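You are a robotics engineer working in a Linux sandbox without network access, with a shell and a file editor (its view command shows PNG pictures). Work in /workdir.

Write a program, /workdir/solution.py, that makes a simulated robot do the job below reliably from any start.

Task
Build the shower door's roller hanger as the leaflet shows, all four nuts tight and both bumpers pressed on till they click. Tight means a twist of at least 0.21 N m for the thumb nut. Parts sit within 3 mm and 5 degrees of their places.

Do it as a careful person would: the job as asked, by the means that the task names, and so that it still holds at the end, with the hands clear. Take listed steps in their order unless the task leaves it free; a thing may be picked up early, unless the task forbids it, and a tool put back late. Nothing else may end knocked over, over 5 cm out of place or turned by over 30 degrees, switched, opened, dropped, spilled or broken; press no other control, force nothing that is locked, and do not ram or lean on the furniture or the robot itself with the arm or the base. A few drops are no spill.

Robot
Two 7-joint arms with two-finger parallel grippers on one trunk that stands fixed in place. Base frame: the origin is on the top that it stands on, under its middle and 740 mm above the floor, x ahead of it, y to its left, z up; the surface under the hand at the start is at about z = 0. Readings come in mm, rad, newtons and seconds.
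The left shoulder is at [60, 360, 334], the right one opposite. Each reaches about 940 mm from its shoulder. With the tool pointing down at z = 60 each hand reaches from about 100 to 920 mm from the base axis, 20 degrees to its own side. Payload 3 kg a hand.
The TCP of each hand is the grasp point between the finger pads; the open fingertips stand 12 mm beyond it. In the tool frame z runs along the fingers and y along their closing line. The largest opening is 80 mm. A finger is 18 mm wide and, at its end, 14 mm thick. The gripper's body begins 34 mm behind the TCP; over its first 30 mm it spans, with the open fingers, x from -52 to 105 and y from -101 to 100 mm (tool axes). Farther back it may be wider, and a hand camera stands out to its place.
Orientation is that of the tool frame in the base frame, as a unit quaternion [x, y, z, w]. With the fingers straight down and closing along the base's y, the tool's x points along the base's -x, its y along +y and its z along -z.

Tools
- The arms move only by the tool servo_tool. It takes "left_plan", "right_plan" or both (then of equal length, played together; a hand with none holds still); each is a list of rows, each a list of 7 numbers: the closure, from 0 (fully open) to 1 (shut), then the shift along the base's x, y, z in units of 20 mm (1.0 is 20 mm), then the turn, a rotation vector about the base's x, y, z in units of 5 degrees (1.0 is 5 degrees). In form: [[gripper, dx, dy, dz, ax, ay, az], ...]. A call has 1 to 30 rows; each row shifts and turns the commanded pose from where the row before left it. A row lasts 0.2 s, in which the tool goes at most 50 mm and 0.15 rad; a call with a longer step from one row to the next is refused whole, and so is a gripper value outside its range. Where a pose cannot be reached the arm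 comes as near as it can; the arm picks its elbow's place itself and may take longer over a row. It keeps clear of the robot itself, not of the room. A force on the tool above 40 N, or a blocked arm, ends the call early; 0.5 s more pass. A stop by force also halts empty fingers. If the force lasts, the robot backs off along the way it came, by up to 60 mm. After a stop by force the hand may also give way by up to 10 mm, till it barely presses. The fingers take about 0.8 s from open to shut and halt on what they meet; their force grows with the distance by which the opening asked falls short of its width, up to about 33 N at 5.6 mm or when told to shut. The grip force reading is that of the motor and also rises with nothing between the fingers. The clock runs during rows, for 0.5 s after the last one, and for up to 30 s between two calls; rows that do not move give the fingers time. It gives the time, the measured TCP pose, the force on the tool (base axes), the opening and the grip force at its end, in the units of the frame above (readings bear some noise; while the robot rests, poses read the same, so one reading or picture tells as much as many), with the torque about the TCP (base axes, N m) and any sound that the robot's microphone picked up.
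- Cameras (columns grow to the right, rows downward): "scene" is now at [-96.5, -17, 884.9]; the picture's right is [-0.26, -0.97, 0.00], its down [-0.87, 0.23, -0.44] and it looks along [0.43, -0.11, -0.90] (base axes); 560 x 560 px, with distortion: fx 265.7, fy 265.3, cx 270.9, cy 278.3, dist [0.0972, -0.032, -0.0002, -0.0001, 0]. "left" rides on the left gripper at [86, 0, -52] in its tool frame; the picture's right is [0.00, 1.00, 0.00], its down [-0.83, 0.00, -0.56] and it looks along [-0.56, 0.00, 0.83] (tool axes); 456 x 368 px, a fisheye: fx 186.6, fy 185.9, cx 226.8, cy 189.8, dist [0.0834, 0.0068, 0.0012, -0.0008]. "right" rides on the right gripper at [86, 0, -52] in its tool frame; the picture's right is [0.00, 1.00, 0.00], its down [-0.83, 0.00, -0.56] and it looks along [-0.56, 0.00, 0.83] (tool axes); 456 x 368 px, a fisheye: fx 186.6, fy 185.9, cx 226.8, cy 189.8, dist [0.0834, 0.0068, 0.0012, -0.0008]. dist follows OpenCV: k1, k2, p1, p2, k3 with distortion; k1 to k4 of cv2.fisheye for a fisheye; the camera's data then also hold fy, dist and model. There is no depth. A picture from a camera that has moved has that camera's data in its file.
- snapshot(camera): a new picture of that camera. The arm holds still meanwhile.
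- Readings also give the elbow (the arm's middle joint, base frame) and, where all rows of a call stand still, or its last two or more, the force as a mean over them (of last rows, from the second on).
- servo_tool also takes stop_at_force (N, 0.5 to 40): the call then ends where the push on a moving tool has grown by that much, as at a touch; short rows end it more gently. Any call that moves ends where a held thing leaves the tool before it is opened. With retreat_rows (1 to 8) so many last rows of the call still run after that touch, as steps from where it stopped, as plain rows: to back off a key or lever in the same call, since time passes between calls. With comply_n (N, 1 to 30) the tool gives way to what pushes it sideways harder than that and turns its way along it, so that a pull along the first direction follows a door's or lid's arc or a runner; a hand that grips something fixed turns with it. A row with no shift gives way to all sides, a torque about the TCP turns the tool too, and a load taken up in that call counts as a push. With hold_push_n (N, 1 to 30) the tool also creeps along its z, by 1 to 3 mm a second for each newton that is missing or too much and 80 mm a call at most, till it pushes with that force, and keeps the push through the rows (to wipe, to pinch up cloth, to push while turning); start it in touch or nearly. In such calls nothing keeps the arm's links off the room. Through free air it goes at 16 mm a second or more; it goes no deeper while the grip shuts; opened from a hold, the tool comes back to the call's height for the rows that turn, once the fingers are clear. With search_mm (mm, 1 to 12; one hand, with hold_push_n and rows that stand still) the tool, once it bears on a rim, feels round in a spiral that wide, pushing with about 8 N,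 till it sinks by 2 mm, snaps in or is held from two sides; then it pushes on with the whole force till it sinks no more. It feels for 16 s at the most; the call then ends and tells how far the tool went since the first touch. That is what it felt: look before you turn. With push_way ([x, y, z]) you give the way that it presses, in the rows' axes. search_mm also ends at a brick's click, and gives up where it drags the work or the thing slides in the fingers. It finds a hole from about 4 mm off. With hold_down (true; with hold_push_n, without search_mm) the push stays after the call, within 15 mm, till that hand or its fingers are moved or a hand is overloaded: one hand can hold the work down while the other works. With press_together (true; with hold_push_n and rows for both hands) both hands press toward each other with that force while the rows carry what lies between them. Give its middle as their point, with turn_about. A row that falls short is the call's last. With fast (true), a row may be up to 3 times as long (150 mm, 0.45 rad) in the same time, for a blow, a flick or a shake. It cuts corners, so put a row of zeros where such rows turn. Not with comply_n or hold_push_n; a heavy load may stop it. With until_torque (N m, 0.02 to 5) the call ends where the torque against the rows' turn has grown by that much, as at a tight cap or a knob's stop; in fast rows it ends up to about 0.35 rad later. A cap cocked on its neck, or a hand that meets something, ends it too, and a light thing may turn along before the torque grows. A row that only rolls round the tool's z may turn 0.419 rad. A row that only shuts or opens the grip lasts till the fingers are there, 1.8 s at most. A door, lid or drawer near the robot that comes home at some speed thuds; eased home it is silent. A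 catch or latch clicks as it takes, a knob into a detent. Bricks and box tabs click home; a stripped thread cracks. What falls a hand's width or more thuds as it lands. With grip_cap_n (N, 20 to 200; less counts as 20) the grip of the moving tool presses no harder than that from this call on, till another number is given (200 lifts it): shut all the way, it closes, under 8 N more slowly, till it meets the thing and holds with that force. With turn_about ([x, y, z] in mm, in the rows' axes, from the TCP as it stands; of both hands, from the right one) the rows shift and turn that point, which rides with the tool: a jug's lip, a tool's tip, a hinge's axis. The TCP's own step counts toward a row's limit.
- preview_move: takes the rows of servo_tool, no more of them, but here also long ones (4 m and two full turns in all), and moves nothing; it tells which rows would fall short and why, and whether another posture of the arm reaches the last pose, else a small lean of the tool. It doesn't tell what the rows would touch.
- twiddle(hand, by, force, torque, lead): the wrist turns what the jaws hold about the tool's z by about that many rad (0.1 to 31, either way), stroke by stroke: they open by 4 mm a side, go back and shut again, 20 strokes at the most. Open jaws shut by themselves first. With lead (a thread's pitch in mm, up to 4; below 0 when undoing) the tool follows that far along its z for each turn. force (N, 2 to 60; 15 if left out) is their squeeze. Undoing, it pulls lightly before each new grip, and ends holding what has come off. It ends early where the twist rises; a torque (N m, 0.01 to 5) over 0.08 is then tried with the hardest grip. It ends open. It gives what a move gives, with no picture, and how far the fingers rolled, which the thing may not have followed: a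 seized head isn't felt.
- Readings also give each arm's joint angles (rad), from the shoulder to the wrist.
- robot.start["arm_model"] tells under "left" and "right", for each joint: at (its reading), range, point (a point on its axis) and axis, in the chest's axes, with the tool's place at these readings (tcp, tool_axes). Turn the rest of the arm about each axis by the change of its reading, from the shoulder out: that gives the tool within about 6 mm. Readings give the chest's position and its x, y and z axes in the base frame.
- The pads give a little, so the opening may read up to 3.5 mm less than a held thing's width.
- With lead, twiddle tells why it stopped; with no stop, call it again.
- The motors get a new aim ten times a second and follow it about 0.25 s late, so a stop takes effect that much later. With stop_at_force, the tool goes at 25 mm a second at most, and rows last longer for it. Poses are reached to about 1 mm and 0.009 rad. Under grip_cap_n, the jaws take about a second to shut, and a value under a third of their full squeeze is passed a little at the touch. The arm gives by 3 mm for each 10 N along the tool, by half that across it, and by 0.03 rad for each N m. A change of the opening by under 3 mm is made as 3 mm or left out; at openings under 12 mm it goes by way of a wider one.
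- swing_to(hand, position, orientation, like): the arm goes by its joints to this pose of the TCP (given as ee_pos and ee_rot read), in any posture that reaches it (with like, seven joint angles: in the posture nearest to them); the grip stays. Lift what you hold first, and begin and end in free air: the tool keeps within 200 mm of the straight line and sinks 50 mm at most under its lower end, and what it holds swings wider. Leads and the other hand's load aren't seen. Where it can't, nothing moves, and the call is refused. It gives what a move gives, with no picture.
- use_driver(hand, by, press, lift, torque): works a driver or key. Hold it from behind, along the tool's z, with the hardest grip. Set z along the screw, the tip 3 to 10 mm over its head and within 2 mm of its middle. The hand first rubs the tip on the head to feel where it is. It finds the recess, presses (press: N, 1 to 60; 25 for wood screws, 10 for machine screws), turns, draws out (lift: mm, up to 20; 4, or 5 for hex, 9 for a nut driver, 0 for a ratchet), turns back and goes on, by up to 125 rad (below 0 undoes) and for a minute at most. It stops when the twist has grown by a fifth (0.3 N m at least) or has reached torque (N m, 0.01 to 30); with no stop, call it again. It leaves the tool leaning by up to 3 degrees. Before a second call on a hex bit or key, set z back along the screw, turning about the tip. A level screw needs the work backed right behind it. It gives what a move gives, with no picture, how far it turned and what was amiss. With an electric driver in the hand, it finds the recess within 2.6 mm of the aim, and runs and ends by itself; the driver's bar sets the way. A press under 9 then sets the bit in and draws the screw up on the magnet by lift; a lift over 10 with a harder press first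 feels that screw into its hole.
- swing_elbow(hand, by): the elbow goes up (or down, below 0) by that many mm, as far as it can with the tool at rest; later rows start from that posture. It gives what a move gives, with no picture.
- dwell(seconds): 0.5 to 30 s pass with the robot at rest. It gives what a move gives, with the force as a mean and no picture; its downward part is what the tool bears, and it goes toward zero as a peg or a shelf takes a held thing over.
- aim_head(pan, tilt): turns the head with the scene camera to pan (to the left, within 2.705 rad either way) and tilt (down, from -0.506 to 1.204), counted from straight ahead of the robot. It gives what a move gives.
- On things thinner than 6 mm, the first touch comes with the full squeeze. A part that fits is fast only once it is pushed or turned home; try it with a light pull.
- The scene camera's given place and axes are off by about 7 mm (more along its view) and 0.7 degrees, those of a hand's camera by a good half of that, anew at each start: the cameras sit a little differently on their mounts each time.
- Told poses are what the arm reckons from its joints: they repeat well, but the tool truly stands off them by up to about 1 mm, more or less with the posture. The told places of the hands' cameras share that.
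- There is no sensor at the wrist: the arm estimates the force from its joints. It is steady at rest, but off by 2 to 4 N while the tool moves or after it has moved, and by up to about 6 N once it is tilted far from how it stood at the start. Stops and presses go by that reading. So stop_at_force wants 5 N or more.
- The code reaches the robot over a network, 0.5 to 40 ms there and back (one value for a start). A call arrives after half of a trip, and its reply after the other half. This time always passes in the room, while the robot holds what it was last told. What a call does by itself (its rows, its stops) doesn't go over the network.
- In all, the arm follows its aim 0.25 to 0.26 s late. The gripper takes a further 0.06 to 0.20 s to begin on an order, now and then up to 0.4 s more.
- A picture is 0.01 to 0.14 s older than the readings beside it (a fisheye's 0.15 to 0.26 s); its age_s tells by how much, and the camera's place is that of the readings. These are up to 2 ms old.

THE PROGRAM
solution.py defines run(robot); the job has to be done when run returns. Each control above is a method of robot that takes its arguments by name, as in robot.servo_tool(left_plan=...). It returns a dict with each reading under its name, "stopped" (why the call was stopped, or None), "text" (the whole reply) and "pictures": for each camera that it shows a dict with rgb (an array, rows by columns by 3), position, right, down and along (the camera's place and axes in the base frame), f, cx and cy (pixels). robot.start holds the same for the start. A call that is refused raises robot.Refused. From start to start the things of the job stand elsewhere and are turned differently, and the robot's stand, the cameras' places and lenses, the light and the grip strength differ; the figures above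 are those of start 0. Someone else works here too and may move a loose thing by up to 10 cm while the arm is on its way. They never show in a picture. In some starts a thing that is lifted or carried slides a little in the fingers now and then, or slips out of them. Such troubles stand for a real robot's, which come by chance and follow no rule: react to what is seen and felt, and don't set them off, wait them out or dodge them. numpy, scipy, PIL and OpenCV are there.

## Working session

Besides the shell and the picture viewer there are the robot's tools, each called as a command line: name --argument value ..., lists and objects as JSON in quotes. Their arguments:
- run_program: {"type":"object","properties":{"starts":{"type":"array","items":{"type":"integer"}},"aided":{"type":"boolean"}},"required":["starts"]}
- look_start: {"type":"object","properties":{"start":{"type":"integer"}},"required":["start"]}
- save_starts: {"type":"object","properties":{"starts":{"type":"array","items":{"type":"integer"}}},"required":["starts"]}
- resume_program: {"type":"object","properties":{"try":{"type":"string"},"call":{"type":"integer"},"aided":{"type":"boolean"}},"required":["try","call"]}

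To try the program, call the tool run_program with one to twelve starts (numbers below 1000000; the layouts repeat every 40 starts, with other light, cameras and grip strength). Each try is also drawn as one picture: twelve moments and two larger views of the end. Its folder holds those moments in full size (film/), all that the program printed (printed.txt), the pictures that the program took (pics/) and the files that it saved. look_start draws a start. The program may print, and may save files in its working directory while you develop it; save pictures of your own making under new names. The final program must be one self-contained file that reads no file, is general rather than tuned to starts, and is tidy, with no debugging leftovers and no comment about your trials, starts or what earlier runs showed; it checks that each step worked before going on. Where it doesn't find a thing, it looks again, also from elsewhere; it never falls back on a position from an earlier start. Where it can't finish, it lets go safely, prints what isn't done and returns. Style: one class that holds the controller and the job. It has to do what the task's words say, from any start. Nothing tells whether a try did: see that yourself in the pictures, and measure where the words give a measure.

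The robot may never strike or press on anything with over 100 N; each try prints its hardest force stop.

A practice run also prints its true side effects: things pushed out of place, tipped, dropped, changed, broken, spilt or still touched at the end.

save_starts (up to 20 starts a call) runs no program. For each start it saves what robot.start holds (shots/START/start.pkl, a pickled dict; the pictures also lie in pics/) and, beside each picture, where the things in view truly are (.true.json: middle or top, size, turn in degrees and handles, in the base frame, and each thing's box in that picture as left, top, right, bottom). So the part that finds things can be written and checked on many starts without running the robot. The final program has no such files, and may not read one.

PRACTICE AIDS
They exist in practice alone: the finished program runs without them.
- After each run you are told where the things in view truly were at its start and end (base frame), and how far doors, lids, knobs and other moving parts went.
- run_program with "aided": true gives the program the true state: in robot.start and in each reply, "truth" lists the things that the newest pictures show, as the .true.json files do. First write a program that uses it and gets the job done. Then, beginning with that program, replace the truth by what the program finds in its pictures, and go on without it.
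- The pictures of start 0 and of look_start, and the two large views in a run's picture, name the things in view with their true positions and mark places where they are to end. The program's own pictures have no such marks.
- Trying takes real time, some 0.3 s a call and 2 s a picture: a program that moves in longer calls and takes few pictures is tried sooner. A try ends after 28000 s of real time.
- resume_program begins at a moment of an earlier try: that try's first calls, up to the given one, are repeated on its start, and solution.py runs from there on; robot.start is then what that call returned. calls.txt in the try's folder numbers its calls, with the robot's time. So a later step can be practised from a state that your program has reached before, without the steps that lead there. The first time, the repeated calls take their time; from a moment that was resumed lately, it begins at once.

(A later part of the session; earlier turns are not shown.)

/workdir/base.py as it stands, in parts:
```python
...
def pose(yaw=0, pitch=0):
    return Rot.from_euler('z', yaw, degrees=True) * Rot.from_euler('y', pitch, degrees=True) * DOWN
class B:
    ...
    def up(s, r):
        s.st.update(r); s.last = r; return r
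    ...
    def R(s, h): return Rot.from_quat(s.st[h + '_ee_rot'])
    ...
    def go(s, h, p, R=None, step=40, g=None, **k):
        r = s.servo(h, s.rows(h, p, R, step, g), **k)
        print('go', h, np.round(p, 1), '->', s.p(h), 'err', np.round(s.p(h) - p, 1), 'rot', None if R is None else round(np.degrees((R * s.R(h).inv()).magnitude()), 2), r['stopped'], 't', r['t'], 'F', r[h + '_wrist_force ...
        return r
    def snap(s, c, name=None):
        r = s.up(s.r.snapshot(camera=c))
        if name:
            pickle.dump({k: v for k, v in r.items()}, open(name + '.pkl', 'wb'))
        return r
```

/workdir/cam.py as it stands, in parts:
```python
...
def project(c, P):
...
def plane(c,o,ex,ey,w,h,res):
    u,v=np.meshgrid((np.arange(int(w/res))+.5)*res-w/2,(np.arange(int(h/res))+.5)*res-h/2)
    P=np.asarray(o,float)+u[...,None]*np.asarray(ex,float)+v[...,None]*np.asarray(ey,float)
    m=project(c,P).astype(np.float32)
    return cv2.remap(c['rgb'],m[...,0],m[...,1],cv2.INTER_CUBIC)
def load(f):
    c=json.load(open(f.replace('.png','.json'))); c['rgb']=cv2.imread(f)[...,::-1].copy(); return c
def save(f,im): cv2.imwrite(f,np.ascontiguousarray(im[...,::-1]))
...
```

run_program --starts '[0]' --aided true

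```text
start 0: the program ran to its end; ended at 86 s after 101 calls; force stops 0; side effects: none; picture: runs/006_start0/film.png
truly, at the start (base frame, mm): gasket strip middle [325.0, -281.0, 14.0], turned -91.0 degrees; clamp bar middle [395.0, -283.0, 15.0], turned -91.0 degrees; axle bush middle [465.0, 257.0, 10.0], turned -117.0 degrees; door roller middle [423.0, 183.0, 8.0], turned 113.0 degrees; thick washer middle [435.0, 107.0, 21.0], turned -84.0 degrees; pane sleeve middle [414.0, 282.0, 5.0], turned 167.0 degrees; axle bush middle [237.0, 57.0, 10.0], turned -16.0 degrees; door roller middle [197.0, -107.0, 8.0], turned 2.0 degrees; thick washer middle [441.0, 47.0, 21.0], turned -84.0 degrees; pane sleeve middle [268.0, 146.0, 5.0], turned -109.0 degrees; thumb nut middle [327.0, -389.0, 6.0], turned 104.0 degrees; thumb nut middle [465.0, -104.0, 6.0], turned -98.0 degrees; end bumper middle [201.0, -277.0, 9.0], turned 81.0 degrees; thumb nut middle [206.0, -469.0, 6.0], turned 0.0 degrees; thumb nut middle [110.0, -103.0, 6.0], turned -27.0 degrees; end bumper middle [234.0, -221.0, 9.0], turned 51.0 degrees
truly, at the end (base frame, mm): gasket strip middle [325.0, -281.0, 14.0], turned -91.0 degrees; clamp bar middle [395.0, -283.0, 15.0], turned -91.0 degrees; axle bush middle [465.0, 257.0, 10.0], turned -117.0 degrees; door roller middle [423.0, 183.0, 8.0], turned 113.0 degrees; thick washer middle [435.0, 107.0, 21.0], turned -84.0 degrees; pane sleeve middle [414.0, 282.0, 5.0], turned 167.0 degrees; axle bush middle [237.0, 57.0, 10.0], turned -16.0 degrees; door roller middle [197.0, -107.0, 8.0], turned 2.0 degrees; thick washer middle [441.0, 47.0, 21.0], turned -84.0 degrees; pane sleeve middle [268.0, 146.0,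 5.0], turned -109.0 degrees; thumb nut middle [327.0, -389.0, 6.0], turned 104.0 degrees; thumb nut middle [465.0, -104.0, 6.0], turned -98.0 degrees; end bumper middle [201.0, -277.0, 9.0], turned 81.0 degrees; thumb nut middle [110.0, -103.0, 6.0], turned -27.0 degrees; end bumper middle [234.0, -221.0, 9.0], turned 51.0 degrees; plate rest middle [360.0, -282.0, 6.0], turned -91.0 degrees
.4 F [-2.1, 0.6, 0.9]
go right [ 234 -221   80] -> [ 319.4 -338.8  193.5] err [  85.4 -117.8  113.5] rot 26.18 None t 72.9 F [0.2, 0.1, -1.8]
go right [ 234 -221   25] -> [ 319.4 -339.   193.6] err [  85.4 -118.   168.6] rot 26.29 None t 73.6 F [0.3, 0.0, -1.7]
go right [ 271.8 -174.4   60. ] -> [ 319.4 -339.   193.6] err [  47.6 -164.6  133.6] rot 26.29 None t 74.3 F [0.2, 0.1, -1.9]
[0.911, -1.192, -1.096, 3.033, -1.059, 1.241, 0.377]
go right [ 234 -221   80] -> [ 319.4 -339.   193.6] err [  85.4 -118.   113.6] rot 116.29 None t 75.0 F [0.2, -0.1, -1.9]
go right [ 234 -221   25] -> [ 319.4 -339.   193.6] err [  85.4 -118.   168.6] rot 116.29 None t 75.7 F [0.3, 0.1, -1.9]
go right [ 187.4 -183.2   60. ] -> [ 319.4 -339.   193.6] err [ 132.  -155.8  133.6] rot 116.29 None t 76.4 F [0.2, 0.3, -1.7]
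[0.911, -1.192, -1.096, 3.033, -1.059, 1.241, 0.377]
go right [ 234 -221   80] -> [ 319.4 -339.   193.6] err [  85.4 -118.   113.6] rot 153.71 None t 77.1 F [0.3, 0.0, -1.8]
go right [ 234 -221   25] -> [ 319.4 -339.   193.6] err [  85.4 -118.   168.6] rot 153.71 None t 77.8 F [0.1, 0.3, -1.8]
go right [ 196.2 -267.6   60. ] -> [ 319.4 -339.   193.6] err [123.2 -71.4 133.6] rot 153.71 None t 78.5 F [0.3, 0.3, -1.7]
[0.911, -1.192, -1.096, 3.033, -1.059, 1.241, 0.377]
go right [ 327 -389   80] -> [ 319.4 -339.   193.6] err [ -7.6  50.  113.6] rot 24.71 None t 79.2 F [0.3, 0.1, -1.6]
go right [ 327 -389   30] -> [ 319.4 -339.   193.6] err [ -7.6  50.  163.6] rot 24.71 None t 79.9 F [0.3, 0.2, -1.8]
go right [ 387. -389.   60.] -> [ 320.1 -339.1  192.2] err [-66.9  49.9 132.2] rot 24.71 None t 80.7 F [0.5, 0.2, -1.4]
[0.915, -1.185, -1.103, 3.032, -1.065, 1.236, 0.379]
go right [ 325 -281   80] -> [ 320.1 -339.1  192.2] err [ -4.9 -58.1 112.2] rot 24.71 None t 81.4 F [0.7, 0.4, -1.5]
go right [ 325 -281   40] -> [ 320.1 -339.1  192.2] err [ -4.9 -58.1 152.2] rot 24.71 None t 82.1 F [0.7, 0.2, -1.5]
go right [ 385. -281.   60.] -> [ 320.1 -339.1  192.2] err [-64.9 -58.1 132.2] rot 24.71 None t 82.8 F [0.7, 0.6, -1.5]
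[0.913, -1.185, -1.103, 3.032, -1.065, 1.236, 0.379]
go right [ 395 -283   80] -> [ 320.1 -339.1  192.2] err [-74.9 -56.1 112.2] rot 24.71 None t 83.5 F [0.8, 0.7, -1.5]
go right [ 395 -283   40] -> [ 320.1 -339.1  192.2] err [-74.9 -56.1 152.2] rot 24.71 None t 84.2 F [0.7, 0.5, -1.6]
go right [ 455. -283.   60.] -> [ 455.3 -283.9   59.6] err [ 0.3 -0.9 -0.4] rot 0.46 None t 85.7 F [0.8, 1.1, -2.2]
[1.974, -0.681, -2.002, 2.581, -1.239, 0.651, 1.035]
```

```bash
cd /workdir; sed -n 8,27p runs/006_start0/printed.txt | cut -c1-200;  grep -n "^go" runs/006_start0/printed.txt | sed -n 8,32p| cut -c1-170; python3 -c "
from cam import *
L=lambda n,h='left': pickle.load(open(f'runs/006_start0/{n}.pkl','rb'))['pictures'][h]
a=L('hand_side','right'); b=L('hand_front','right')
i1=plane(a,[400,50,330],[1,0,0],[0,0,-1],300,300,.45)
i2=plane(b,[400,50,330],[1,0,0],[0,0,-1],300,300,.45)
for im in (i1,i2):
  for k in range(-150,150,25):
    cv2.line(im,(int((k+150)/.45),0),(int((k+150)/.45),10),(255,0,0)); cv2.putText(im,str(k),(int((k+150)/.45)-10,22),0,.35,(255,0,0))
    y=int((k+5+150)/.45); cv2.line(im,(0,y),(10,y),(255,0,0)); cv2.putText(im,str(80-(k+5)),(12,y+4),0,.35,(255,0,0))
save('tmp/a.png',np.hstack([i1,i2]))
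"
```

```text
(0, 0, 0) -> [0.2 0.1 0.9] [330.1 199.7 100.4] [0.001, 1.0, -0.004, -0.002] [-0.9, -0.1, -0.3] 18.2
(0, 0, 0) -> [ 0.  -0.1  0. ] [330.1 199.6 100.4] [0.001, 1.0, -0.004, -0.002] [-0.9, -0.1, -0.3] 18.9
(0.3, 0, 0) -> [ 0.2 -0.2 -0.1] [330.3 199.4 100.3] [0.001, 1.0, -0.004, -0.002] [-0.8, -0.4, -1.1] 19.7
(0.3, 0, 0) -> [ 0.4 -0.1  0. ] [330.7 199.3 100.3] [0.001, 1.0, -0.004, -0.002] [-1.0, -1.2, -0.1] 20.4
(0.3, 0, 0) -> [0.5 1.  0.1] [331.2 200.3 100.4] [0.001, 1.0, -0.004, -0.002] [-1.4, -1.8, -0.3] 21.1
(0.3, 0, 0) -> [ 0.  -0.1  0. ] [331.2 200.2 100.4] [0.001, 1.0, -0.004, -0.002] [-1.4, -1.7, -0.2] 21.8
(-0.5, 0, 0) -> [0. 0. 0.] [331.2 200.2 100.4] [0.001, 1.0, -0.004, -0.002] [-1.4, -1.7, -0.3] 22.5
(-0.5, 0, 0) -> [0. 0. 0.] [331.2 200.2 100.4] [0.001, 1.0, -0.004, -0.002] [-1.4, -1.7, -0.2] 23.2
(-0.5, 0, 0) -> [-1.3 -0.8 -0.2] [329.9 199.4 100.2] [0.001, 1.0, -0.004, -0.002] [-0.9, -0.2, 0.8] 23.9
(0, 0.5, 0) -> [0.2 1.2 0. ] [330.1 200.6 100.2] [0.0, 1.0, -0.004, -0.002] [-0.5, -0.6, 0.3] 24.6
(0, 0.5, 0) -> [0. 0. 0.] [330.1 200.6 100.2] [0.001, 1.0, -0.004, -0.002] [-0.5, -0.7, 0.1] 25.3
(0, -0.5, 0) -> [0. 0. 0.] [330.1 200.6 100.2] [0.001, 1.0, -0.004, -0.002] [-0.6, -0.6, 0.2] 26.0
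(0, -0.5, 0) -> [-0.2 -1.1 -0.2] [329.9 199.5 100. ] [0.001, 1.0, -0.004, -0.002] [-1.9, 1.0, 0.4] 26.7
(0, 0, -1) -> [-0.1  0.  -1.1] [329.8 199.5  98.9] [0.001, 1.0, -0.004, -0.002] [-0.9, 0.8, 0.1] 27.4
(0, 0, -1) -> [ 0.  0. -1.] [329.8 199.5  97.9] [0.0, 1.0, -0.004, -0.002] [-0.7, 0.8, 0.9] 28.1
(0, 0, -10) -> [ 0.6  0.3 -9.7] [330.4 199.8  88.2] [0.001, 1.0, -0.002, -0.002] [-1.1, 1.3, 1.4] 28.8
(0, 0, 0) -> [-0.2 -0.1 -0.2] [330.2 199.7  88. ] [0.001, 1.0, -0.004, -0.002] [-1.8, 1.3, 1.7] 29.5
(0, 0, 10) -> [-0.1  0.5 10. ] [330.1 200.2  98. ] [0.0, 1.0, -0.004, -0.002] [-2.5, 0.7, -3.5] 30.2
(0, 0, -10) -> [ 0.2 -0.4 -9.7] [330.3 199.8  88.3] [0.001, 1.0, -0.003, -0.002] [-2.0, 0.2, 0.3] 30.9
(0, 0, -20) -> [ -0.5   0.3 -19.6] [329.8 200.1  68.7] [0.0, 1.0, -0.003, -0.002] [-2.4, 0.2, 3.0] 33.4
53:go left [330 -20 110] -> [330.6 -21.1 110.4] err [ 0.6 -1.1  0.4] rot 0.53 None t 39.1 F [-1.6, 1.9, -0.9]
54:go left [330 -20 110] -> [330.  -20.3 109.6] err [ 0.  -0.3 -0.4] rot 0.25 None t 41.3 F [-1.7, -0.7, 1.4]
55:go left [330 -20 110] -> [330.1 -19.4 110. ] err [0.1 0.6 0. ] rot 0.25 None t 44.8 F [-1.8, -0.3, -0.4]
56:go left [330 -20 110] -> [329.8 -20.6 109.4] err [-0.2 -0.6 -0.6] rot 0.41 None t 46.9 F [-1.0, 0.1, 1.6]
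57:go left [330 -20 110] -> [330.2 -19.7 110.3] err [0.2 0.3 0.3] rot 0.48 None t 49.0 F [-1.6, 0.3, -0.4]
58:go left [380  50  55] -> [379.2  50.1  54.7] err [-0.8  0.1 -0.3] rot 0.16 None t 51.1 F [-1.5, 0.4, -0.1]
59:go left [380 -90  55] -> [379.8 -90.3  55.4] err [-0.2 -0.3  0.4] rot 0.36 None t 52.4 F [-1.3, 2.3, 0.1]
60:go left [310 -65  55] -> [310.3 -64.3  55.2] err [0.3 0.7 0.2] rot 0.95 None t 53.3 F [-0.6, 0.4, 1.3]
61:go left [310  25  55] -> [309.8  24.4  55.2] err [-0.2 -0.6  0.2] rot 0.49 None t 54.4 F [-0.6, -1.1, 0.8]
62:go left [310  25  70] -> [310.5  25.   69.7] err [ 0.5  0.  -0.3] rot 0.53 None t 55.3 F [-0.2, 0.2, -1.5]
63:go left [237  57  70] -> [237.   57.9  70.3] err [0.  0.9 0.3] rot 0.47 None t 56.4 F [1.2, 0.5, 0.0]
64:go left [237  57  35] -> [236.8  56.4  34.7] err [-0.2 -0.6 -0.3] rot 0.28 None t 57.1 F [-0.6, 1.6, 0.7]
65:go left [307  57  60] -> [307.2  57.1  60.3] err [0.2 0.1 0.3] rot 0.43 None t 58.0 F [-2.5, 0.2, -1.7]
66:go left [268 146  70] -> [267.9 145.   69.5] err [-0.1 -1.  -0.5] rot 0.36 None t 59.9 F [-2.6, 0.0, 0.7]
67:go left [268 146  25] -> [268.1 146.8  25.1] err [0.1 0.8 0.1] rot 0.49 None t 61.5 F [-1.2, 1.6, -0.3]
68:go left [338 146  60] -> [338.1 146.4  59.6] err [ 0.1  0.4 -0.4] rot 0.43 None t 62.5 F [-1.0, 1.6, -0.9]
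69:go left [423 183  70] -> [422.3 183.1  70. ] err [-0.7  0.1  0. ] rot 0.16 None t 63.6 F [-2.0, 0.2, 1.0]
70:go left [423 183  35] -> [423.3 183.   35. ] err [0.3 0.  0. ] rot 0.28 None t 64.3 F [-1.6, 1.9, 2.0]
71:go left [493 183  60] -> [493.2 182.4  60.8] err [ 0.2 -0.6  0.8] rot 0.16 None t 65.2 F [-2.5, 0.8, -0.8]
72:go left [435 107  70] -> [434.6 107.1  69.7] err [-0.4  0.1 -0.3] rot 0.16 None t 66.3 F [-0.7, 0.5, 0.0]
73:go left [435 107  40] -> [435.6 107.4  40.3] err [0.6 0.4 0.3] rot 0.16 None t 67.0 F [-2.5, 1.4, -0.9]
74:go left [505 107  60] -> [504.3 107.   59.2] err [-0.7  0.  -0.8] rot 0.34 None t 67.9 F [-1.6, 1.3, 0.4]
75:go left [400 400 250] -> [400.4 399.3 250.3] err [ 0.4 -0.7  0.3] rot 0.69 None t 70.4 F [-2.1, 0.6, 0.9]
76:go right [ 234 -221   80] -> [ 319.4 -338.8  193.5] err [  85.4 -117.8  113.5] rot 26.18 None t 72.9 F [0.2, 0.1, -1.8]
77:go right [ 234 -221   25] -> [ 319.4 -339.   193.6] err [  85.4 -118.   168.6] rot 26.29 None t 73.6 F [0.3, 0.0, -1.7]
```

View /workdir/tmp/a.png

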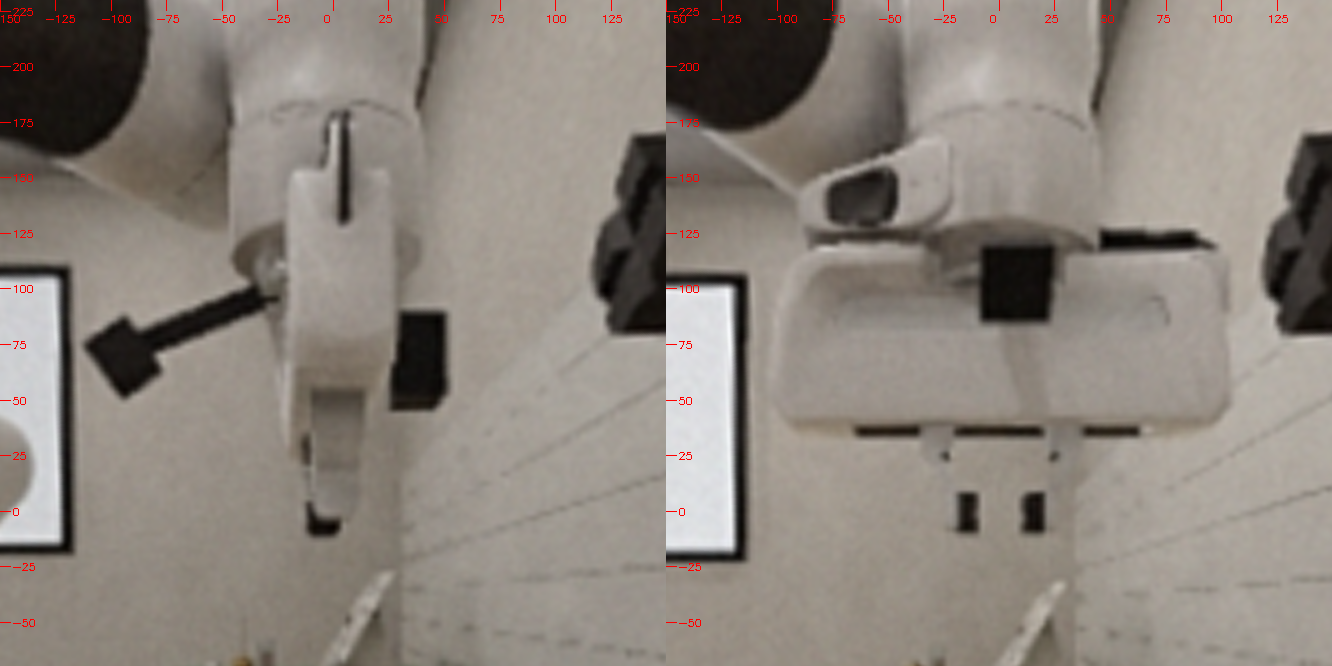

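```bash
cd /workdir; python3 -c "
from cam import *
L=lambda n,h='left': pickle.load(open(f'runs/006_start0/{n}.pkl','rb'))['pictures'][h]
def zoom(c,P,w=70,n=330):
    P=np.array(P,float); d=P-c['position']; d/=np.linalg.norm(d); ex=np.array([0,-1.,0]); ex-=d*(ex@d); ex/=np.linalg.norm(ex); ey=np.cross(d,ex)
    return plane(c,P,ex,ey,w,w,w/n-1e-9)
P=[(237,57,10),(268,146,5),(423,183,8),(435,107,18)]
r1=[zoom(L(f'part{i}a'),p) for i,p in enumerate(P)]
r2=[zoom(L(f'part{i}b'),p) for i,p in enumerate(P)]
r3=[zoom(L('plate5'),(372,52,20)),zoom(L('plate7'),(305,-65,20)),zoom(L('plate8'),(305,90,10)),zoom(L('plate6'),(465,-104,6))]
save('tmp/a.png',np.vstack([np.hstack(r) for r in (r1,r2,r3)]))
"
```

```text
(no output)
```

View /workdir/tmp/a.png

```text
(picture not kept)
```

```bash
cd /workdir; cat > tmp/reach.py <<'E'
import json,numpy as np
rows=[]
for i in range(40):
    th={}
    for c in ['scene','left','right']:
        for t in json.load(open(f'shots/{i}/pics/000_{c}.true.json'))['things']:
            th[(t['name'],tuple(t['centre']))]=t
    for t in th.values():
        p=np.array(t['centre'][:2]); dl=np.hypot(*(p-[60,360])); dr=np.hypot(*(p-[60,-360]))
        rows.append((min(dl,dr),max(dl,dr),i,t['name'],t['centre']))
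rows.sort()
print(sum(r[0]<280 for r in rows),len(rows))
for r in rows:
    if (r[0]<280 and r[1]>740) or r[0]<190 or r[4][0]<80: print(round(r[0]),round(r[1]),*r[2:])
E
python3 tmp/reach.py
```

```text
198 640
111 610 12 thumb nut [42.0, -250.0, 6.0]
119 609 28 end bumper [100.0, -248.0, 9.0]
122 653 5 thumb nut [157.0, -286.0, 6.0]
124 658 19 axle bush [162.0, 290.0, 10.0]
125 712 18 thumb nut [184.0, -341.0, 6.0]
130 676 29 thumb nut [178.0, -306.0, 6.0]
131 601 38 door roller [110.0, -239.0, 8.0]
132 592 26 pane sleeve [89.0, -231.0, 5.0]
133 664 26 thumb nut [176.0, -294.0, 6.0]
135 604 13 pane sleeve [123.0, 241.0, 5.0]
135 642 30 thumb nut [164.0, -274.0, 6.0]
135 673 16 thumb nut [182.0, -302.0, 6.0]
140 733 24 thumb nut [200.0, -359.0, 6.0]
148 628 32 pane sleeve [168.0, 259.0, 5.0]
149 573 7 end bumper [83.0, -213.0, 9.0]
150 573 11 thumb nut [36.0, -212.0, 6.0]
151 574 28 door roller [96.0, 213.0, 8.0]
152 628 36 axle bush [173.0, 258.0, 10.0]
155 592 7 thumb nut [140.0, -227.0, 6.0]
155 569 2 pane sleeve [92.0, 208.0, 5.0]
155 609 20 thumb nut [160.0, -241.0, 6.0]
156 779 38 thumb nut [210.0, -404.0, 6.0]
157 711 17 thumb nut [215.0, -334.0, 6.0]
157 726 27 thumb nut [217.0, -349.0, 6.0]
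158 663 15 axle bush [201.0, 288.0, 10.0]
162 751 27 axle bush [221.0, 374.0, 10.0]
162 594 22 clamp bar [152.0, -227.0, 15.0]
163 587 5 thumb nut [145.0, -221.0, 6.0]
164 652 0 end bumper [201.0, -277.0, 9.0]
164 575 24 end bumper [128.0, -211.0, 9.0]
164 649 37 door roller [200.0, 274.0, 8.0]
165 555 8 thumb nut [54.0, -195.0, 6.0]
166 554 27 thumb nut [72.0, -194.0, 6.0]
168 760 10 pane sleeve [227.0, 381.0, 5.0]
171 661 27 end bumper [213.0, -283.0, 9.0]
173 656 6 end bumper [212.0, -278.0, 9.0]
173 548 24 door roller [40.0, 188.0, 8.0]
174 628 34 door roller [197.0, 253.0, 8.0]
174 635 24 axle bush [202.0, 259.0, 10.0]
175 627 2 end bumper [198.0, -252.0, 9.0]
175 610 39 door roller [185.0, 237.0, 8.0]
175 611 34 thumb nut [186.0, -238.0, 6.0]
177 758 11 thumb nut [236.0, -377.0, 6.0]
177 568 19 thumb nut [140.0, -202.0, 6.0]
179 689 36 thumb nut [231.0, -307.0, 6.0]
180 551 22 thumb nut [6.0, -188.0, 6.0]
181 656 10 thumb nut [220.0, -276.0, 6.0]
181 624 3 pane sleeve [202.0, 248.0, 5.0]
181 737 18 axle bush [241.0, 354.0, 10.0]
181 569 32 pane sleeve [149.0, 202.0, 5.0]
182 543 22 gasket strip [98.0, -182.0, 14.0]
182 842 0 thumb nut [206.0, -469.0, 6.0]
184 563 31 door roller [145.0, 197.0, 8.0]
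185 660 19 thumb nut [226.0, -279.0, 6.0]
186 550 33 door roller [125.0, 186.0, 8.0]
186 662 12 pane sleeve [228.0, 280.0, 5.0]
186 753 21 door roller [246.0, 370.0, 8.0]
187 804 2 axle bush [236.0, 424.0, 10.0]
188 680 16 axle bush [237.0, 297.0, 10.0]
190 601 33 axle bush [194.0, 226.0, 10.0]
195 822 30 door roller [236.0, 443.0, 8.0]
197 784 12 pane sleeve [253.0, 400.0, 5.0]
198 779 8 door roller [255.0, 394.0, 8.0]
198 781 16 end bumper [255.0, -396.0, 9.0]
199 753 12 thumb nut [259.0, -366.0, 6.0]
199 759 13 door roller [259.0, 372.0, 8.0]
206 775 3 thick washer [264.0, 388.0, 21.0]
211 755 22 pane sleeve [271.0, 365.0, 5.0]
214 895 38 end bumper [196.0, -525.0, 9.0]
220 748 9 axle bush [280.0, 355.0, 10.0]
221 506 4 door roller [14.0, 144.0, 8.0]
221 502 22 end bumper [29.0, -141.0, 9.0]
223 497 33 end bumper [73.0, -137.0, 9.0]
223 504 22 end bumper [11.0, 142.0, 9.0]
223 835 34 pane sleeve [265.0, 449.0, 5.0]
225 841 24 thumb nut [263.0, -456.0, 6.0]
225 801 1 axle bush [279.0, 410.0, 10.0]
230 914 26 end bumper [198.0, -544.0, 9.0]
230 809 28 door roller [283.0, 418.0, 8.0]
231 798 36 door roller [287.0, 405.0, 8.0]
233 767 11 end bumper [293.0, -371.0, 9.0]
234 844 17 thumb nut [273.0, -457.0, 6.0]
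238 755 19 pane sleeve [298.0, 357.0, 5.0]
239 757 19 gasket strip [299.0, -358.0, 14.0]
240 859 23 door roller [272.0, 472.0, 8.0]
240 824 4 pane sleeve [289.0, 432.0, 5.0]
241 753 20 axle bush [301.0, 353.0, 10.0]
250 870 10 door roller [278.0, 482.0, 8.0]
250 470 21 thumb nut [63.0, 110.0, 6.0]
253 847 38 thumb nut [295.0, -454.0, 6.0]
254 757 15 end bumper [314.0, -353.0, 9.0]
255 762 30 end bumper [315.0, -358.0, 9.0]
260 808 39 thick washer [316.0, 406.0, 21.0]
268 868 8 door roller [303.0, 473.0, 8.0]
268 852 2 axle bush [311.0, 454.0, 10.0]
269 795 0 thumb nut [327.0, -389.0, 6.0]
273 447 1 end bumper [68.0, -87.0, 9.0]
273 793 35 pane sleeve [332.0, 385.0, 5.0]
274 857 14 door roller [316.0, 458.0, 8.0]
275 461 22 thumb nut [-12.0, -95.0, 6.0]
275 445 3 door roller [75.0, 85.0, 8.0]
277 764 16 gasket strip [337.0, -352.0, 14.0]
346 454 22 thumb nut [-112.0, 60.0, 6.0]
```

```bash
cd /workdir; python3 -c "
from cam import *
L=lambda n,h='left': pickle.load(open(f'runs/006_start0/{n}.pkl','rb'))['pictures'][h]
ims=[]
for n in ['plate0','plate1','plate2','plate3']:
    im=plane(L(n),[340,-30,5],[0,-1,0],[-1,0,0],300,180,.5)
    for k in range(-180,121,20):
        x=int((120-k)*2); cv2.line(im,(x,0),(x,8),(255,0,0)); cv2.putText(im,str(k),(x-10,20),0,.35,(255,0,0))
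    for k in range(260,430,20):
        y=int((430-k)*2); cv2.line(im,(0,y),(8,y),(255,0,0)); cv2.putText(im,str(k),(10,y+4),0,.35,(255,0,0))
    ims.append(im)
save('tmp/a.png',np.vstack([np.hstack(ims[:2]),np.hstack(ims[2:])]))
"
```

```text
(no output)
```

View /workdir/tmp/a.png

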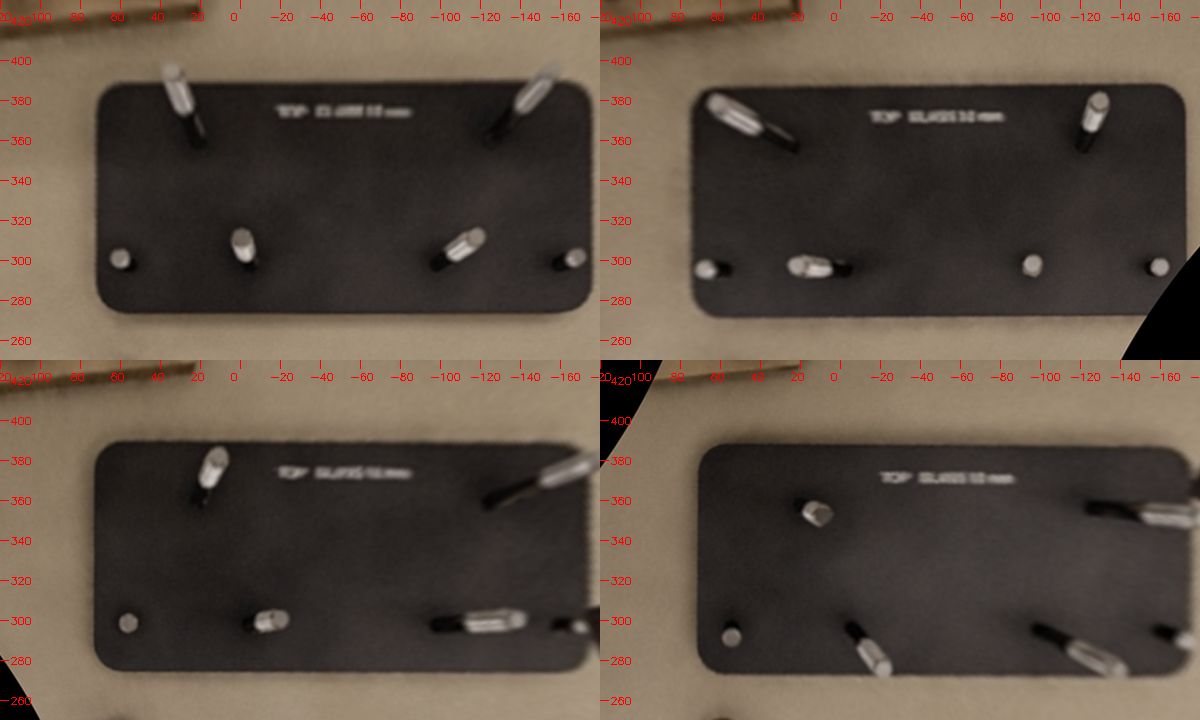

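```bash
cd /workdir; cat > tmp/platefit.py <<'E'
import sys; sys.path.insert(0,'/workdir')
from cam import *
from scipy.spatial.transform import Rotation as Rot
L=lambda n,h='left': pickle.load(open(f'runs/006_start0/{n}.pkl','rb'))['pictures'][h]
def corr(c,d):
    M=np.stack([c['right'],c['down'],c['along']],1); M=Rot.from_matrix(M).as_matrix()
    c=dict(c); c['position']=c['position']+M@d[:3]; M=M@Rot.from_rotvec(np.array(d[3:6])/100).as_matrix()
    c['right'],c['down'],c['along']=M.T; return c
def outline(a,b,r):
    P=[];N=[]
    for s in np.linspace(-1,1,40):
        for g in (1,-1): P.append((g*a,s*(b-r)));N.append((g,0))
    for s in np.linspace(-1,1,16):
        for g in (1,-1): P.append((s*(a-r),g*b));N.append((0,g))
    for t in (np.arange(24)+.5)*np.pi/12:
        n=np.array([np.cos(t),np.sin(t)]); P.append(np.sign(n)*[a-r,b-r]+r*n);N.append(n)
    return np.array(P),np.array(N)
def model(x,c):
    P,N=outline(*x[3:6]); R=np.array([[np.cos(x[2]),-np.sin(x[2])],[np.sin(x[2]),np.cos(x[2])]])
    P=P@R.T+x[:2];N=N@R.T
    near=((c['position'][:2]-P)*N).sum(1)>0
    return np.c_[P,np.where(near,0,x[6])],np.c_[N,0*N[:,0]],near
names=[f'plate{i}' for i in range(9)]+['part0b','part1b']
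V=[L(n) for n in names]+[load(f'runs/004_start0/pics/{n:03d}_left.png') for n in (32,34,36,38,42)]
for v in V:
    for k in ('position','right','down','along'): v[k]=np.array(v[k])
x=np.array([331,-52,0,56,122,14,5,0]+[0]*6,float)
for it,rng in enumerate([8,6,4,3,2,2]):
    obs=[]
    for v in V:
        c=corr(v,x[8:]); P,N,near=model(x,c); u=project(c,P); t=project(c,P+np.cross([0,0,1],N)*.1)-u; n=np.c_[t[:,1],-t[:,0]]; n/=np.linalg.norm(n,axis=1)[:,None]
        n*=np.sign(((project(c,P+N*.1)-u)*n).sum(1))[:,None]
        s=np.arange(-rng-1,rng+1.01,.25); g=cv2.GaussianBlur(v['rgb'].astype(np.float32).mean(2),(0,0),.8)
        m=(u[:,None]+s[None,:,None]*n[:,None]).astype(np.float32); pr=cv2.remap(g,m[...,0],m[...,1],cv2.INTER_CUBIC)
        d=pr[:,4:]-pr[:,:-4]; k=d[:,1:-1].argmax(1)+1; i=np.arange(len(k)); a,b,e=d[i,k-1],d[i,k],d[i,k+1]
        off=s[2:-2][k]+.25*np.clip(.5*(a-e)/(a-2*b+e-1e-9),-1,1)
        ok=(b>8)&(np.hypot(u[:,0]-228,u[:,1]-184)<205)&(u[:,1]>5)&(u[:,1]<240)&(pr[:,0]<75)
        obs.append((ok,u+off[:,None]*n,n,near))
    def res(x):
        out=[]
        for v,(ok,q,n,near) in zip(V,obs):
            c=corr(v,x[8:]); P,_,_=model(x,c); out.append((((project(c,P)-q)*n).sum(1)+x[7])[ok])
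        return out
    r=least_squares(lambda x:np.concatenate(res(x)),x,loss='soft_l1',f_scale=.3); x=r.x
    print(x.round(2),np.median(np.abs(r.fun)).round(3))
print([np.median(np.abs(a)).round(2) for a in res(x)])
print('near/far',[ (np.mean(a[o[3][o[0]]]).round(2),np.mean(a[~o[3][o[0]]]).round(2)) for a,o in zip(res(x),obs) if o[3][o[0]].any()])
pickle.dump(x,open('tmp/x0.pkl','wb'))
E
python3 tmp/platefit.py
```

```text
[ 3.2960e+02 -4.9680e+01 -1.0000e-02  5.5890e+01  1.1979e+02  1.4500e+01
  6.6500e+00  0.0000e+00 -1.3700e+00 -1.9600e+00  3.4900e+00 -8.5000e-01
  1.0000e-01  7.5000e-01] 0.523
[ 3.2959e+02 -4.9710e+01 -1.0000e-02  5.5820e+01  1.1969e+02  1.3950e+01
  6.6500e+00  1.0000e-01 -1.4100e+00 -1.9300e+00  3.4900e+00 -8.2000e-01
  9.0000e-02  7.6000e-01] 0.495
[ 3.2957e+02 -4.9700e+01 -1.0000e-02  5.5740e+01  1.1963e+02  1.3990e+01
  6.7600e+00  1.3000e-01 -1.4600e+00 -1.8800e+00  3.5000e+00 -8.0000e-01
  1.2000e-01  7.8000e-01] 0.469
[ 3.2956e+02 -4.9690e+01 -1.0000e-02  5.5740e+01  1.1961e+02  1.3910e+01
  6.7700e+00  1.3000e-01 -1.4100e+00 -1.9000e+00  3.5100e+00 -8.1000e-01
  9.0000e-02  7.7000e-01] 0.469
[ 3.2960e+02 -4.9680e+01 -0.0000e+00  5.5720e+01  1.1958e+02  1.3930e+01
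  6.9500e+00  1.3000e-01 -1.5200e+00 -1.7200e+00  3.4300e+00 -7.7000e-01
  1.6000e-01  7.1000e-01] 0.452
[ 3.2960e+02 -4.9700e+01 -0.0000e+00  5.5740e+01  1.1959e+02  1.3860e+01
  6.9700e+00  1.2000e-01 -1.5400e+00 -1.6900e+00  3.4000e+00 -7.6000e-01
  1.6000e-01  6.9000e-01] 0.453
[np.float64(1.07), np.float64(0.3), np.float64(0.34), np.float64(0.35), np.float64(0.18), np.float64(0.56), np.float64(0.3), np.float64(0.21), np.float64(0.6), np.float64(2.06), np.float64(1.14), np.float64(0.17), np.float64(1.39), np.float64(0.96), np.float64(0.21), np.float64(1.84)]
near/far [(np.float64(1.14), np.float64(-0.08)), (np.float64(-0.14), np.float64(0.18)), (np.float64(0.33), np.float64(-0.51)), (np.float64(2.46), np.float64(-0.46)), (np.float64(1.24), np.float64(-0.22)), (np.float64(-1.32), np.float64(1.27)), (np.float64(-0.98), np.float64(-2.09)), (np.float64(0.24), np.float64(-0.21))]
```

```bash
cd /workdir; cat > tmp/fk.py <<'E'
import pickle,glob,numpy as np
from scipy.spatial.transform import Rotation as Rot
np.set_printoptions(suppress=True,precision=3,linewidth=160)
s=pickle.load(open('shots/0/start.pkl','rb'))
def fk(m,q,full=False):
    R=np.eye(3);t=np.zeros(3);pts=[];axs=[]
    for i in range(7):
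        a=np.array(m['axis'][i]);a/=np.linalg.norm(a);p=np.array(m['point'][i])
        pts.append(R@p+t);axs.append(R@a)
        Ri=Rot.from_rotvec(a*(q[i]-m['at'][i])).as_matrix()
        t=t+R@(p-Ri@p);R=R@Ri
    if full: return np.array(pts),np.array(axs),R@m['tcp']+t,R@np.array(m['tool_axes']).T
    return R@m['tcp']+t+[0,0,334],R@np.array(m['tool_axes']).T
for f in sorted(glob.glob('runs/006_start0/*.pkl'))[::4]:
    r=pickle.load(open(f,'rb'))
    for h in ('left','right'):
        if h+'_joint angles' not in r: print(r.keys()); break
        p,R=fk(s['arm_model'][h],r[h+'_joint angles']); print(h,p-r[h+'_ee_pos'],np.degrees((Rot.from_matrix(R)*Rot.from_quat(r[h+'_ee_rot']).inv()).magnitude()).round(2))
for h in ('left','right'):
    for a in fk(s['arm_model'][h],np.zeros(7),True): print(a)
E
python3 tmp/fk.py
```

```text
dict_keys(['stopped', 'text', 'taken', 'truth', 'pictures'])
dict_keys(['stopped', 'text', 'taken', 'truth', 'pictures'])
dict_keys(['stopped', 'text', 'taken', 'truth', 'pictures'])
dict_keys(['stopped', 'text', 'taken', 'truth', 'pictures'])
dict_keys(['stopped', 'text', 'taken', 'truth', 'pictures'])
dict_keys(['stopped', 'text', 'taken', 'truth', 'pictures'])
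dict_keys(['stopped', 'text', 'taken', 'truth', 'pictures'])
dict_keys(['stopped', 'text', 'taken', 'truth', 'pictures'])
[[ 60.    360.      0.   ]
 [ 60.    360.      0.   ]
 [ 59.975 360.045 316.066]
 [142.464 360.043 316.047]
 [ 59.991 360.004 700.033]
 [ 59.991 360.004 700.033]
 [-28.028 360.013 807.   ]]
[[ 0.  0. -1.]
 [-0.  1.  0.]
 [ 0.  0. -1.]
 [-0.  1. -0.]
 [ 0. -0. -1.]
 [-0.  1. -0.]
 [ 0. -0. -1.]]
[-28.065 360.015 907.   ]
[[ 1. -0. -0.]
 [ 0.  1.  0.]
 [ 0. -0.  1.]]
[[  60.    -360.       0.   ]
 [  60.    -360.       0.   ]
 [  59.973 -360.045  316.001]
 [ 142.503 -360.013  316.005]
 [  59.963 -359.939  700.026]
 [  59.963 -359.939  700.026]
 [ -28.032 -359.927  807.064]]
[[ 0.  0.  1.]
 [-0.  1.  0.]
 [-0.  0.  1.]
 [ 0.  1. -0.]
 [ 0.  0.  1.]
 [ 0.  1. -0.]
 [ 0.  0.  1.]]
[ -27.986 -360.006  907.064]
[[ 1.  0.  0.]
 [-0.  1.  0.]
 [-0. -0.  1.]]
```

```bash
cd /workdir; cat >> base.py <<'E'
    def look(s, h, name):
        s.up(s.r.dwell(seconds=0.5)); r = s.r.snapshot(camera=h); r = dict(r); r.update({k: v for k, v in s.st.items() if k.startswith(h)})
        pickle.dump(r, open(name + '.pkl', 'wb')); return r
E
cat > ex4.py <<'E'
def run(robot):
    b = B(robot)
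    b.go('right', [270, -724, 350], pose(-60))
    b.go('left', [400, 150, 250], pose())
    for i,(p,R) in enumerate([([330,-50,110],pose(0)),([330,-50,110],pose(55)),([330,-50,110],pose(-60)),([330,-50,110],pose(-120)),([330,-50,110],pose(-175)),([330,-50,70],pose(-90)),([330,-50,70],pose(0)),([400,-50,70],pose(0)),([400,-50,160],pose(0)),([430,20,70],pose(0)),([430,-120,70],pose(0)),([380,-95,70],pose(0)),([380,-5,70],pose(0))]):
        b.go('left',p,R); b.look('left',f'plate{i}')
    b.snap('right'); robot.aim_head(pan=1.5,tilt=0.3); b.snap('scene','roomL'); r=b.look('left','x'); print([t for t in r['truth']])
    robot.aim_head(pan=-1.5,tilt=0.3); b.snap('scene','roomR')
    robot.aim_head(pan=0,tilt=1.15); b.snap('scene','mid')
    b.go('left',[330,-100,120],pose(-90))
    for i,y in enumerate([-129,-39,-219]):
        b.go('left',[234,-221,80],pose(y)); b.go('left',[234,-221,30],pose(y)); b.look('left',f'bump{i}a')
        b.go('left',np.array([234,-221,40])+pose(y).apply([-70,0,0]),pose(y)); b.look('left',f'bump{i}b')
    b.go('left',[250,0,200],pose(-180)); b.look('left','pole0')
    b.go('left',[250,50,250],pose(-180,-50)); b.look('left','pole1')
    b.go('left',[50,130,250],pose(-180,0))
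    b.go('left',[250,50,250],pose(-90))
    b.go('left',[400,300,250],pose(0))
    b.go('left',[400,520,120],pose(0))
    for lean in (0,-30,-40,-50,-60,30,40,45,50,60):
        b.go('left',[400,520,120],pose(0,lean),g=.6)
        b.go('left',[400,520,65],pose(0,lean))
        r=b.go('left',[400,520,0],pose(0,lean),step=5,stop_at_force=6); print('LEAN',lean,b.p('left'),r['left_ft_torque'])
        if lean==0: print(r['text'])
        b.go('left',[400,520,120],pose(0,lean))
    b.go('left',[400,200,150],pose(0))
    for tgt in ([42,-250,15],[157,-286,15],[206,-469,15],[200,300,15]):
        print(tgt, robot.preview_move(left_plan=[[0,*((np.array([tgt[0],tgt[1],150])-b.p('left'))/20),0,0,-18],[0,0,0,-135/20,0,0,0]]))
E
cat base.py ex4.py > solution.py
```

```text
(no output)
```

run_program --starts '[0]' --aided true

```text
start 0: the program ran to its end; ended at 149 s after 127 calls; force stops 0; side effects: none; picture: runs/007_start0/film.png
truly, at the start (base frame, mm): gasket strip middle [325.0, -281.0, 14.0], turned -91.0 degrees; clamp bar middle [395.0, -283.0, 15.0], turned -91.0 degrees; axle bush middle [465.0, 257.0, 10.0], turned -117.0 degrees; door roller middle [423.0, 183.0, 8.0], turned 113.0 degrees; thick washer middle [435.0, 107.0, 21.0], turned -84.0 degrees; pane sleeve middle [414.0, 282.0, 5.0], turned 167.0 degrees; axle bush middle [237.0, 57.0, 10.0], turned -16.0 degrees; door roller middle [197.0, -107.0, 8.0], turned 2.0 degrees; thick washer middle [441.0, 47.0, 21.0], turned -84.0 degrees; pane sleeve middle [268.0, 146.0, 5.0], turned -109.0 degrees; thumb nut middle [327.0, -389.0, 6.0], turned 104.0 degrees; thumb nut middle [465.0, -104.0, 6.0], turned -98.0 degrees; end bumper middle [201.0, -277.0, 9.0],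 turned 81.0 degrees; thumb nut middle [206.0, -469.0, 6.0], turned 0.0 degrees; thumb nut middle [110.0, -103.0, 6.0], turned -27.0 degrees; end bumper middle [234.0, -221.0, 9.0], turned 51.0 degrees
truly, at the end (base frame, mm): gasket strip middle [325.0, -281.0, 14.0], turned -91.0 degrees; clamp bar middle [395.0, -283.0, 15.0], turned -91.0 degrees; door roller middle [423.0, 183.0, 8.0], turned 113.0 degrees; thick washer middle [435.0, 107.0, 21.0], turned -84.0 degrees; axle bush middle [237.0, 57.0, 10.0], turned -16.0 degrees; door roller middle [197.0, -107.0, 8.0], turned 2.0 degrees; thick washer middle [441.0, 47.0, 21.0], turned -84.0 degrees; pane sleeve middle [268.0, 146.0, 5.0], turned -109.0 degrees; thumb nut middle [327.0, -389.0, 6.0], turned 104.0 degrees; thumb nut middle [465.0, -104.0, 6.0], turned -98.0 degrees; end bumper middle [203.0, -277.0, 9.0], turned 11.0 degrees; thumb nut middle [206.0, -469.0, 6.0], turned 0.0 degrees; thumb nut middle [110.0, -103.0, 6.0], turned -27.0 degrees; end bumper middle [234.0, -221.0, 9.0], turned 51.0 degrees; peg block middle [438.0, 77.0, 12.0], turned -84.0 degrees; hanger plate middle [330.0, -50.0, 22.0], turned -90.0 degrees
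 1: the arm would meet the robot's body; short by 127.0 mm and 0.89 rad; no clear posture reaches the last pose from here)", 'left hand would fall short': "row 1, 2 (row 1: the arm would meet the robot's body; short by 127.0 mm and 0.89 rad; no clear posture reaches the last pose from here)", 'truth': [{'name': 'gasket strip', 'centre': [325.0, -281.0, 14.0], 'size': [140.0, 32.0, 4.0], 'yaw': -91.0, 'tilt': 0, 'foot_top_z': [12.0, 16.0]}, {'name': 'clamp bar', 'centre': [395.0, -283.0, 15.0], 'size': [140.0, 32.0, 6.0], 'yaw': -91.0, 'tilt': 0, 'foot_top_z': [12.0, 18.0]}, {'name': 'axle bush', 'centre': [465.0, 257.0, 10.0], 'size': [22.0, 22.0, 20.0], 'yaw': -117.0, 'tilt': 0, 'foot_top_z': [0.0, 20.0]}, {'name': 'door roller', 'centre': [423.0, 183.0, 8.0], 'size': [50.0, 50.0, 16.0], 'yaw': 113.0, 'tilt': 0, 'foot_top_z': [0.0, 16.0]}, {'name': 'pane sleeve', 'centre': [414.0, 282.0, 5.0], 'size': [18.0, 18.0, 10.0], 'yaw': 167.0, 'tilt': 0, 'foot_top_z': [0.0, 10.0]}, {'name': 'axle bush', 'centre': [237.0, 57.0, 10.0], 'size': [22.0, 22.0, 20.0], 'yaw': -16.0, 'tilt': 0, 'foot_top_z': [0.0, 20.0]}, {'name': 'door roller', 'centre': [197.0, -107.0, 8.0], 'size': [50.0, 50.0, 16.0], 'yaw': 2.0, 'tilt': 0, 'foot_top_z': [0.0, 16.0]}, {'name': 'pane sleeve', 'centre': [268.0, 146.0, 5.0], 'size': [18.0, 18.0, 10.0], 'yaw': -109.0, 'tilt': 0, 'foot_top_z': [0.0, 10.0]}, {'name': 'thumb nut', 'centre': [327.0, -389.0, 6.0], 'size': [28.0, 28.0, 12.0], 'yaw': 104.0, 'tilt': 0, 'foot_top_z': [0.0, 12.0]}, {'name': 'end bumper', 'centre': [203.0, -277.0, 9.0], 'size': [18.0, 18.0, 22.0], 'yaw': 11.0, 'tilt': 93, 'foot_top_z': [-2.0, 20.0]}, {'name': 'thumb nut', 'centre': [206.0, -469.0, 6.0], 'size': [28.0, 28.0, 12.0], 'yaw': 0.0, 'tilt': 0, 'foot_top_z': [0.0, 12.0]}, {'name':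 'thumb nut', 'centre': [110.0, -103.0, 6.0], 'size': [28.0, 28.0, 12.0], 'yaw': -27.0, 'tilt': 0, 'foot_top_z': [0.0, 12.0]}, {'name': 'end bumper', 'centre': [234.0, -221.0, 9.0], 'size': [18.0, 18.0, 22.0], 'yaw': 51.0, 'tilt': 93, 'foot_top_z': [-1.0, 19.0]}, {'name': 'peg block', 'centre': [438.0, 77.0, 12.0], 'size': [110.0, 40.0, 23.0], 'yaw': -84.0, 'tilt': 0, 'foot_top_z': [0.0, 23.0]}, {'name': 'hanger plate', 'centre': [330.0, -50.0, 22.0], 'size': [240.0, 112.0, 44.0], 'yaw': -90.0, 'tilt': 0, 'foot_top_z': [0.0, 44.0]}, {'name': 'leaflet', 'centre': [661.0, 6.0, 133.0], 'size': [420.0, 193.0, 265.0], 'yaw': -93.0, 'tilt': 0, 'foot_top_z': [0.0, 265.0]}], 'pictures': {}}
```

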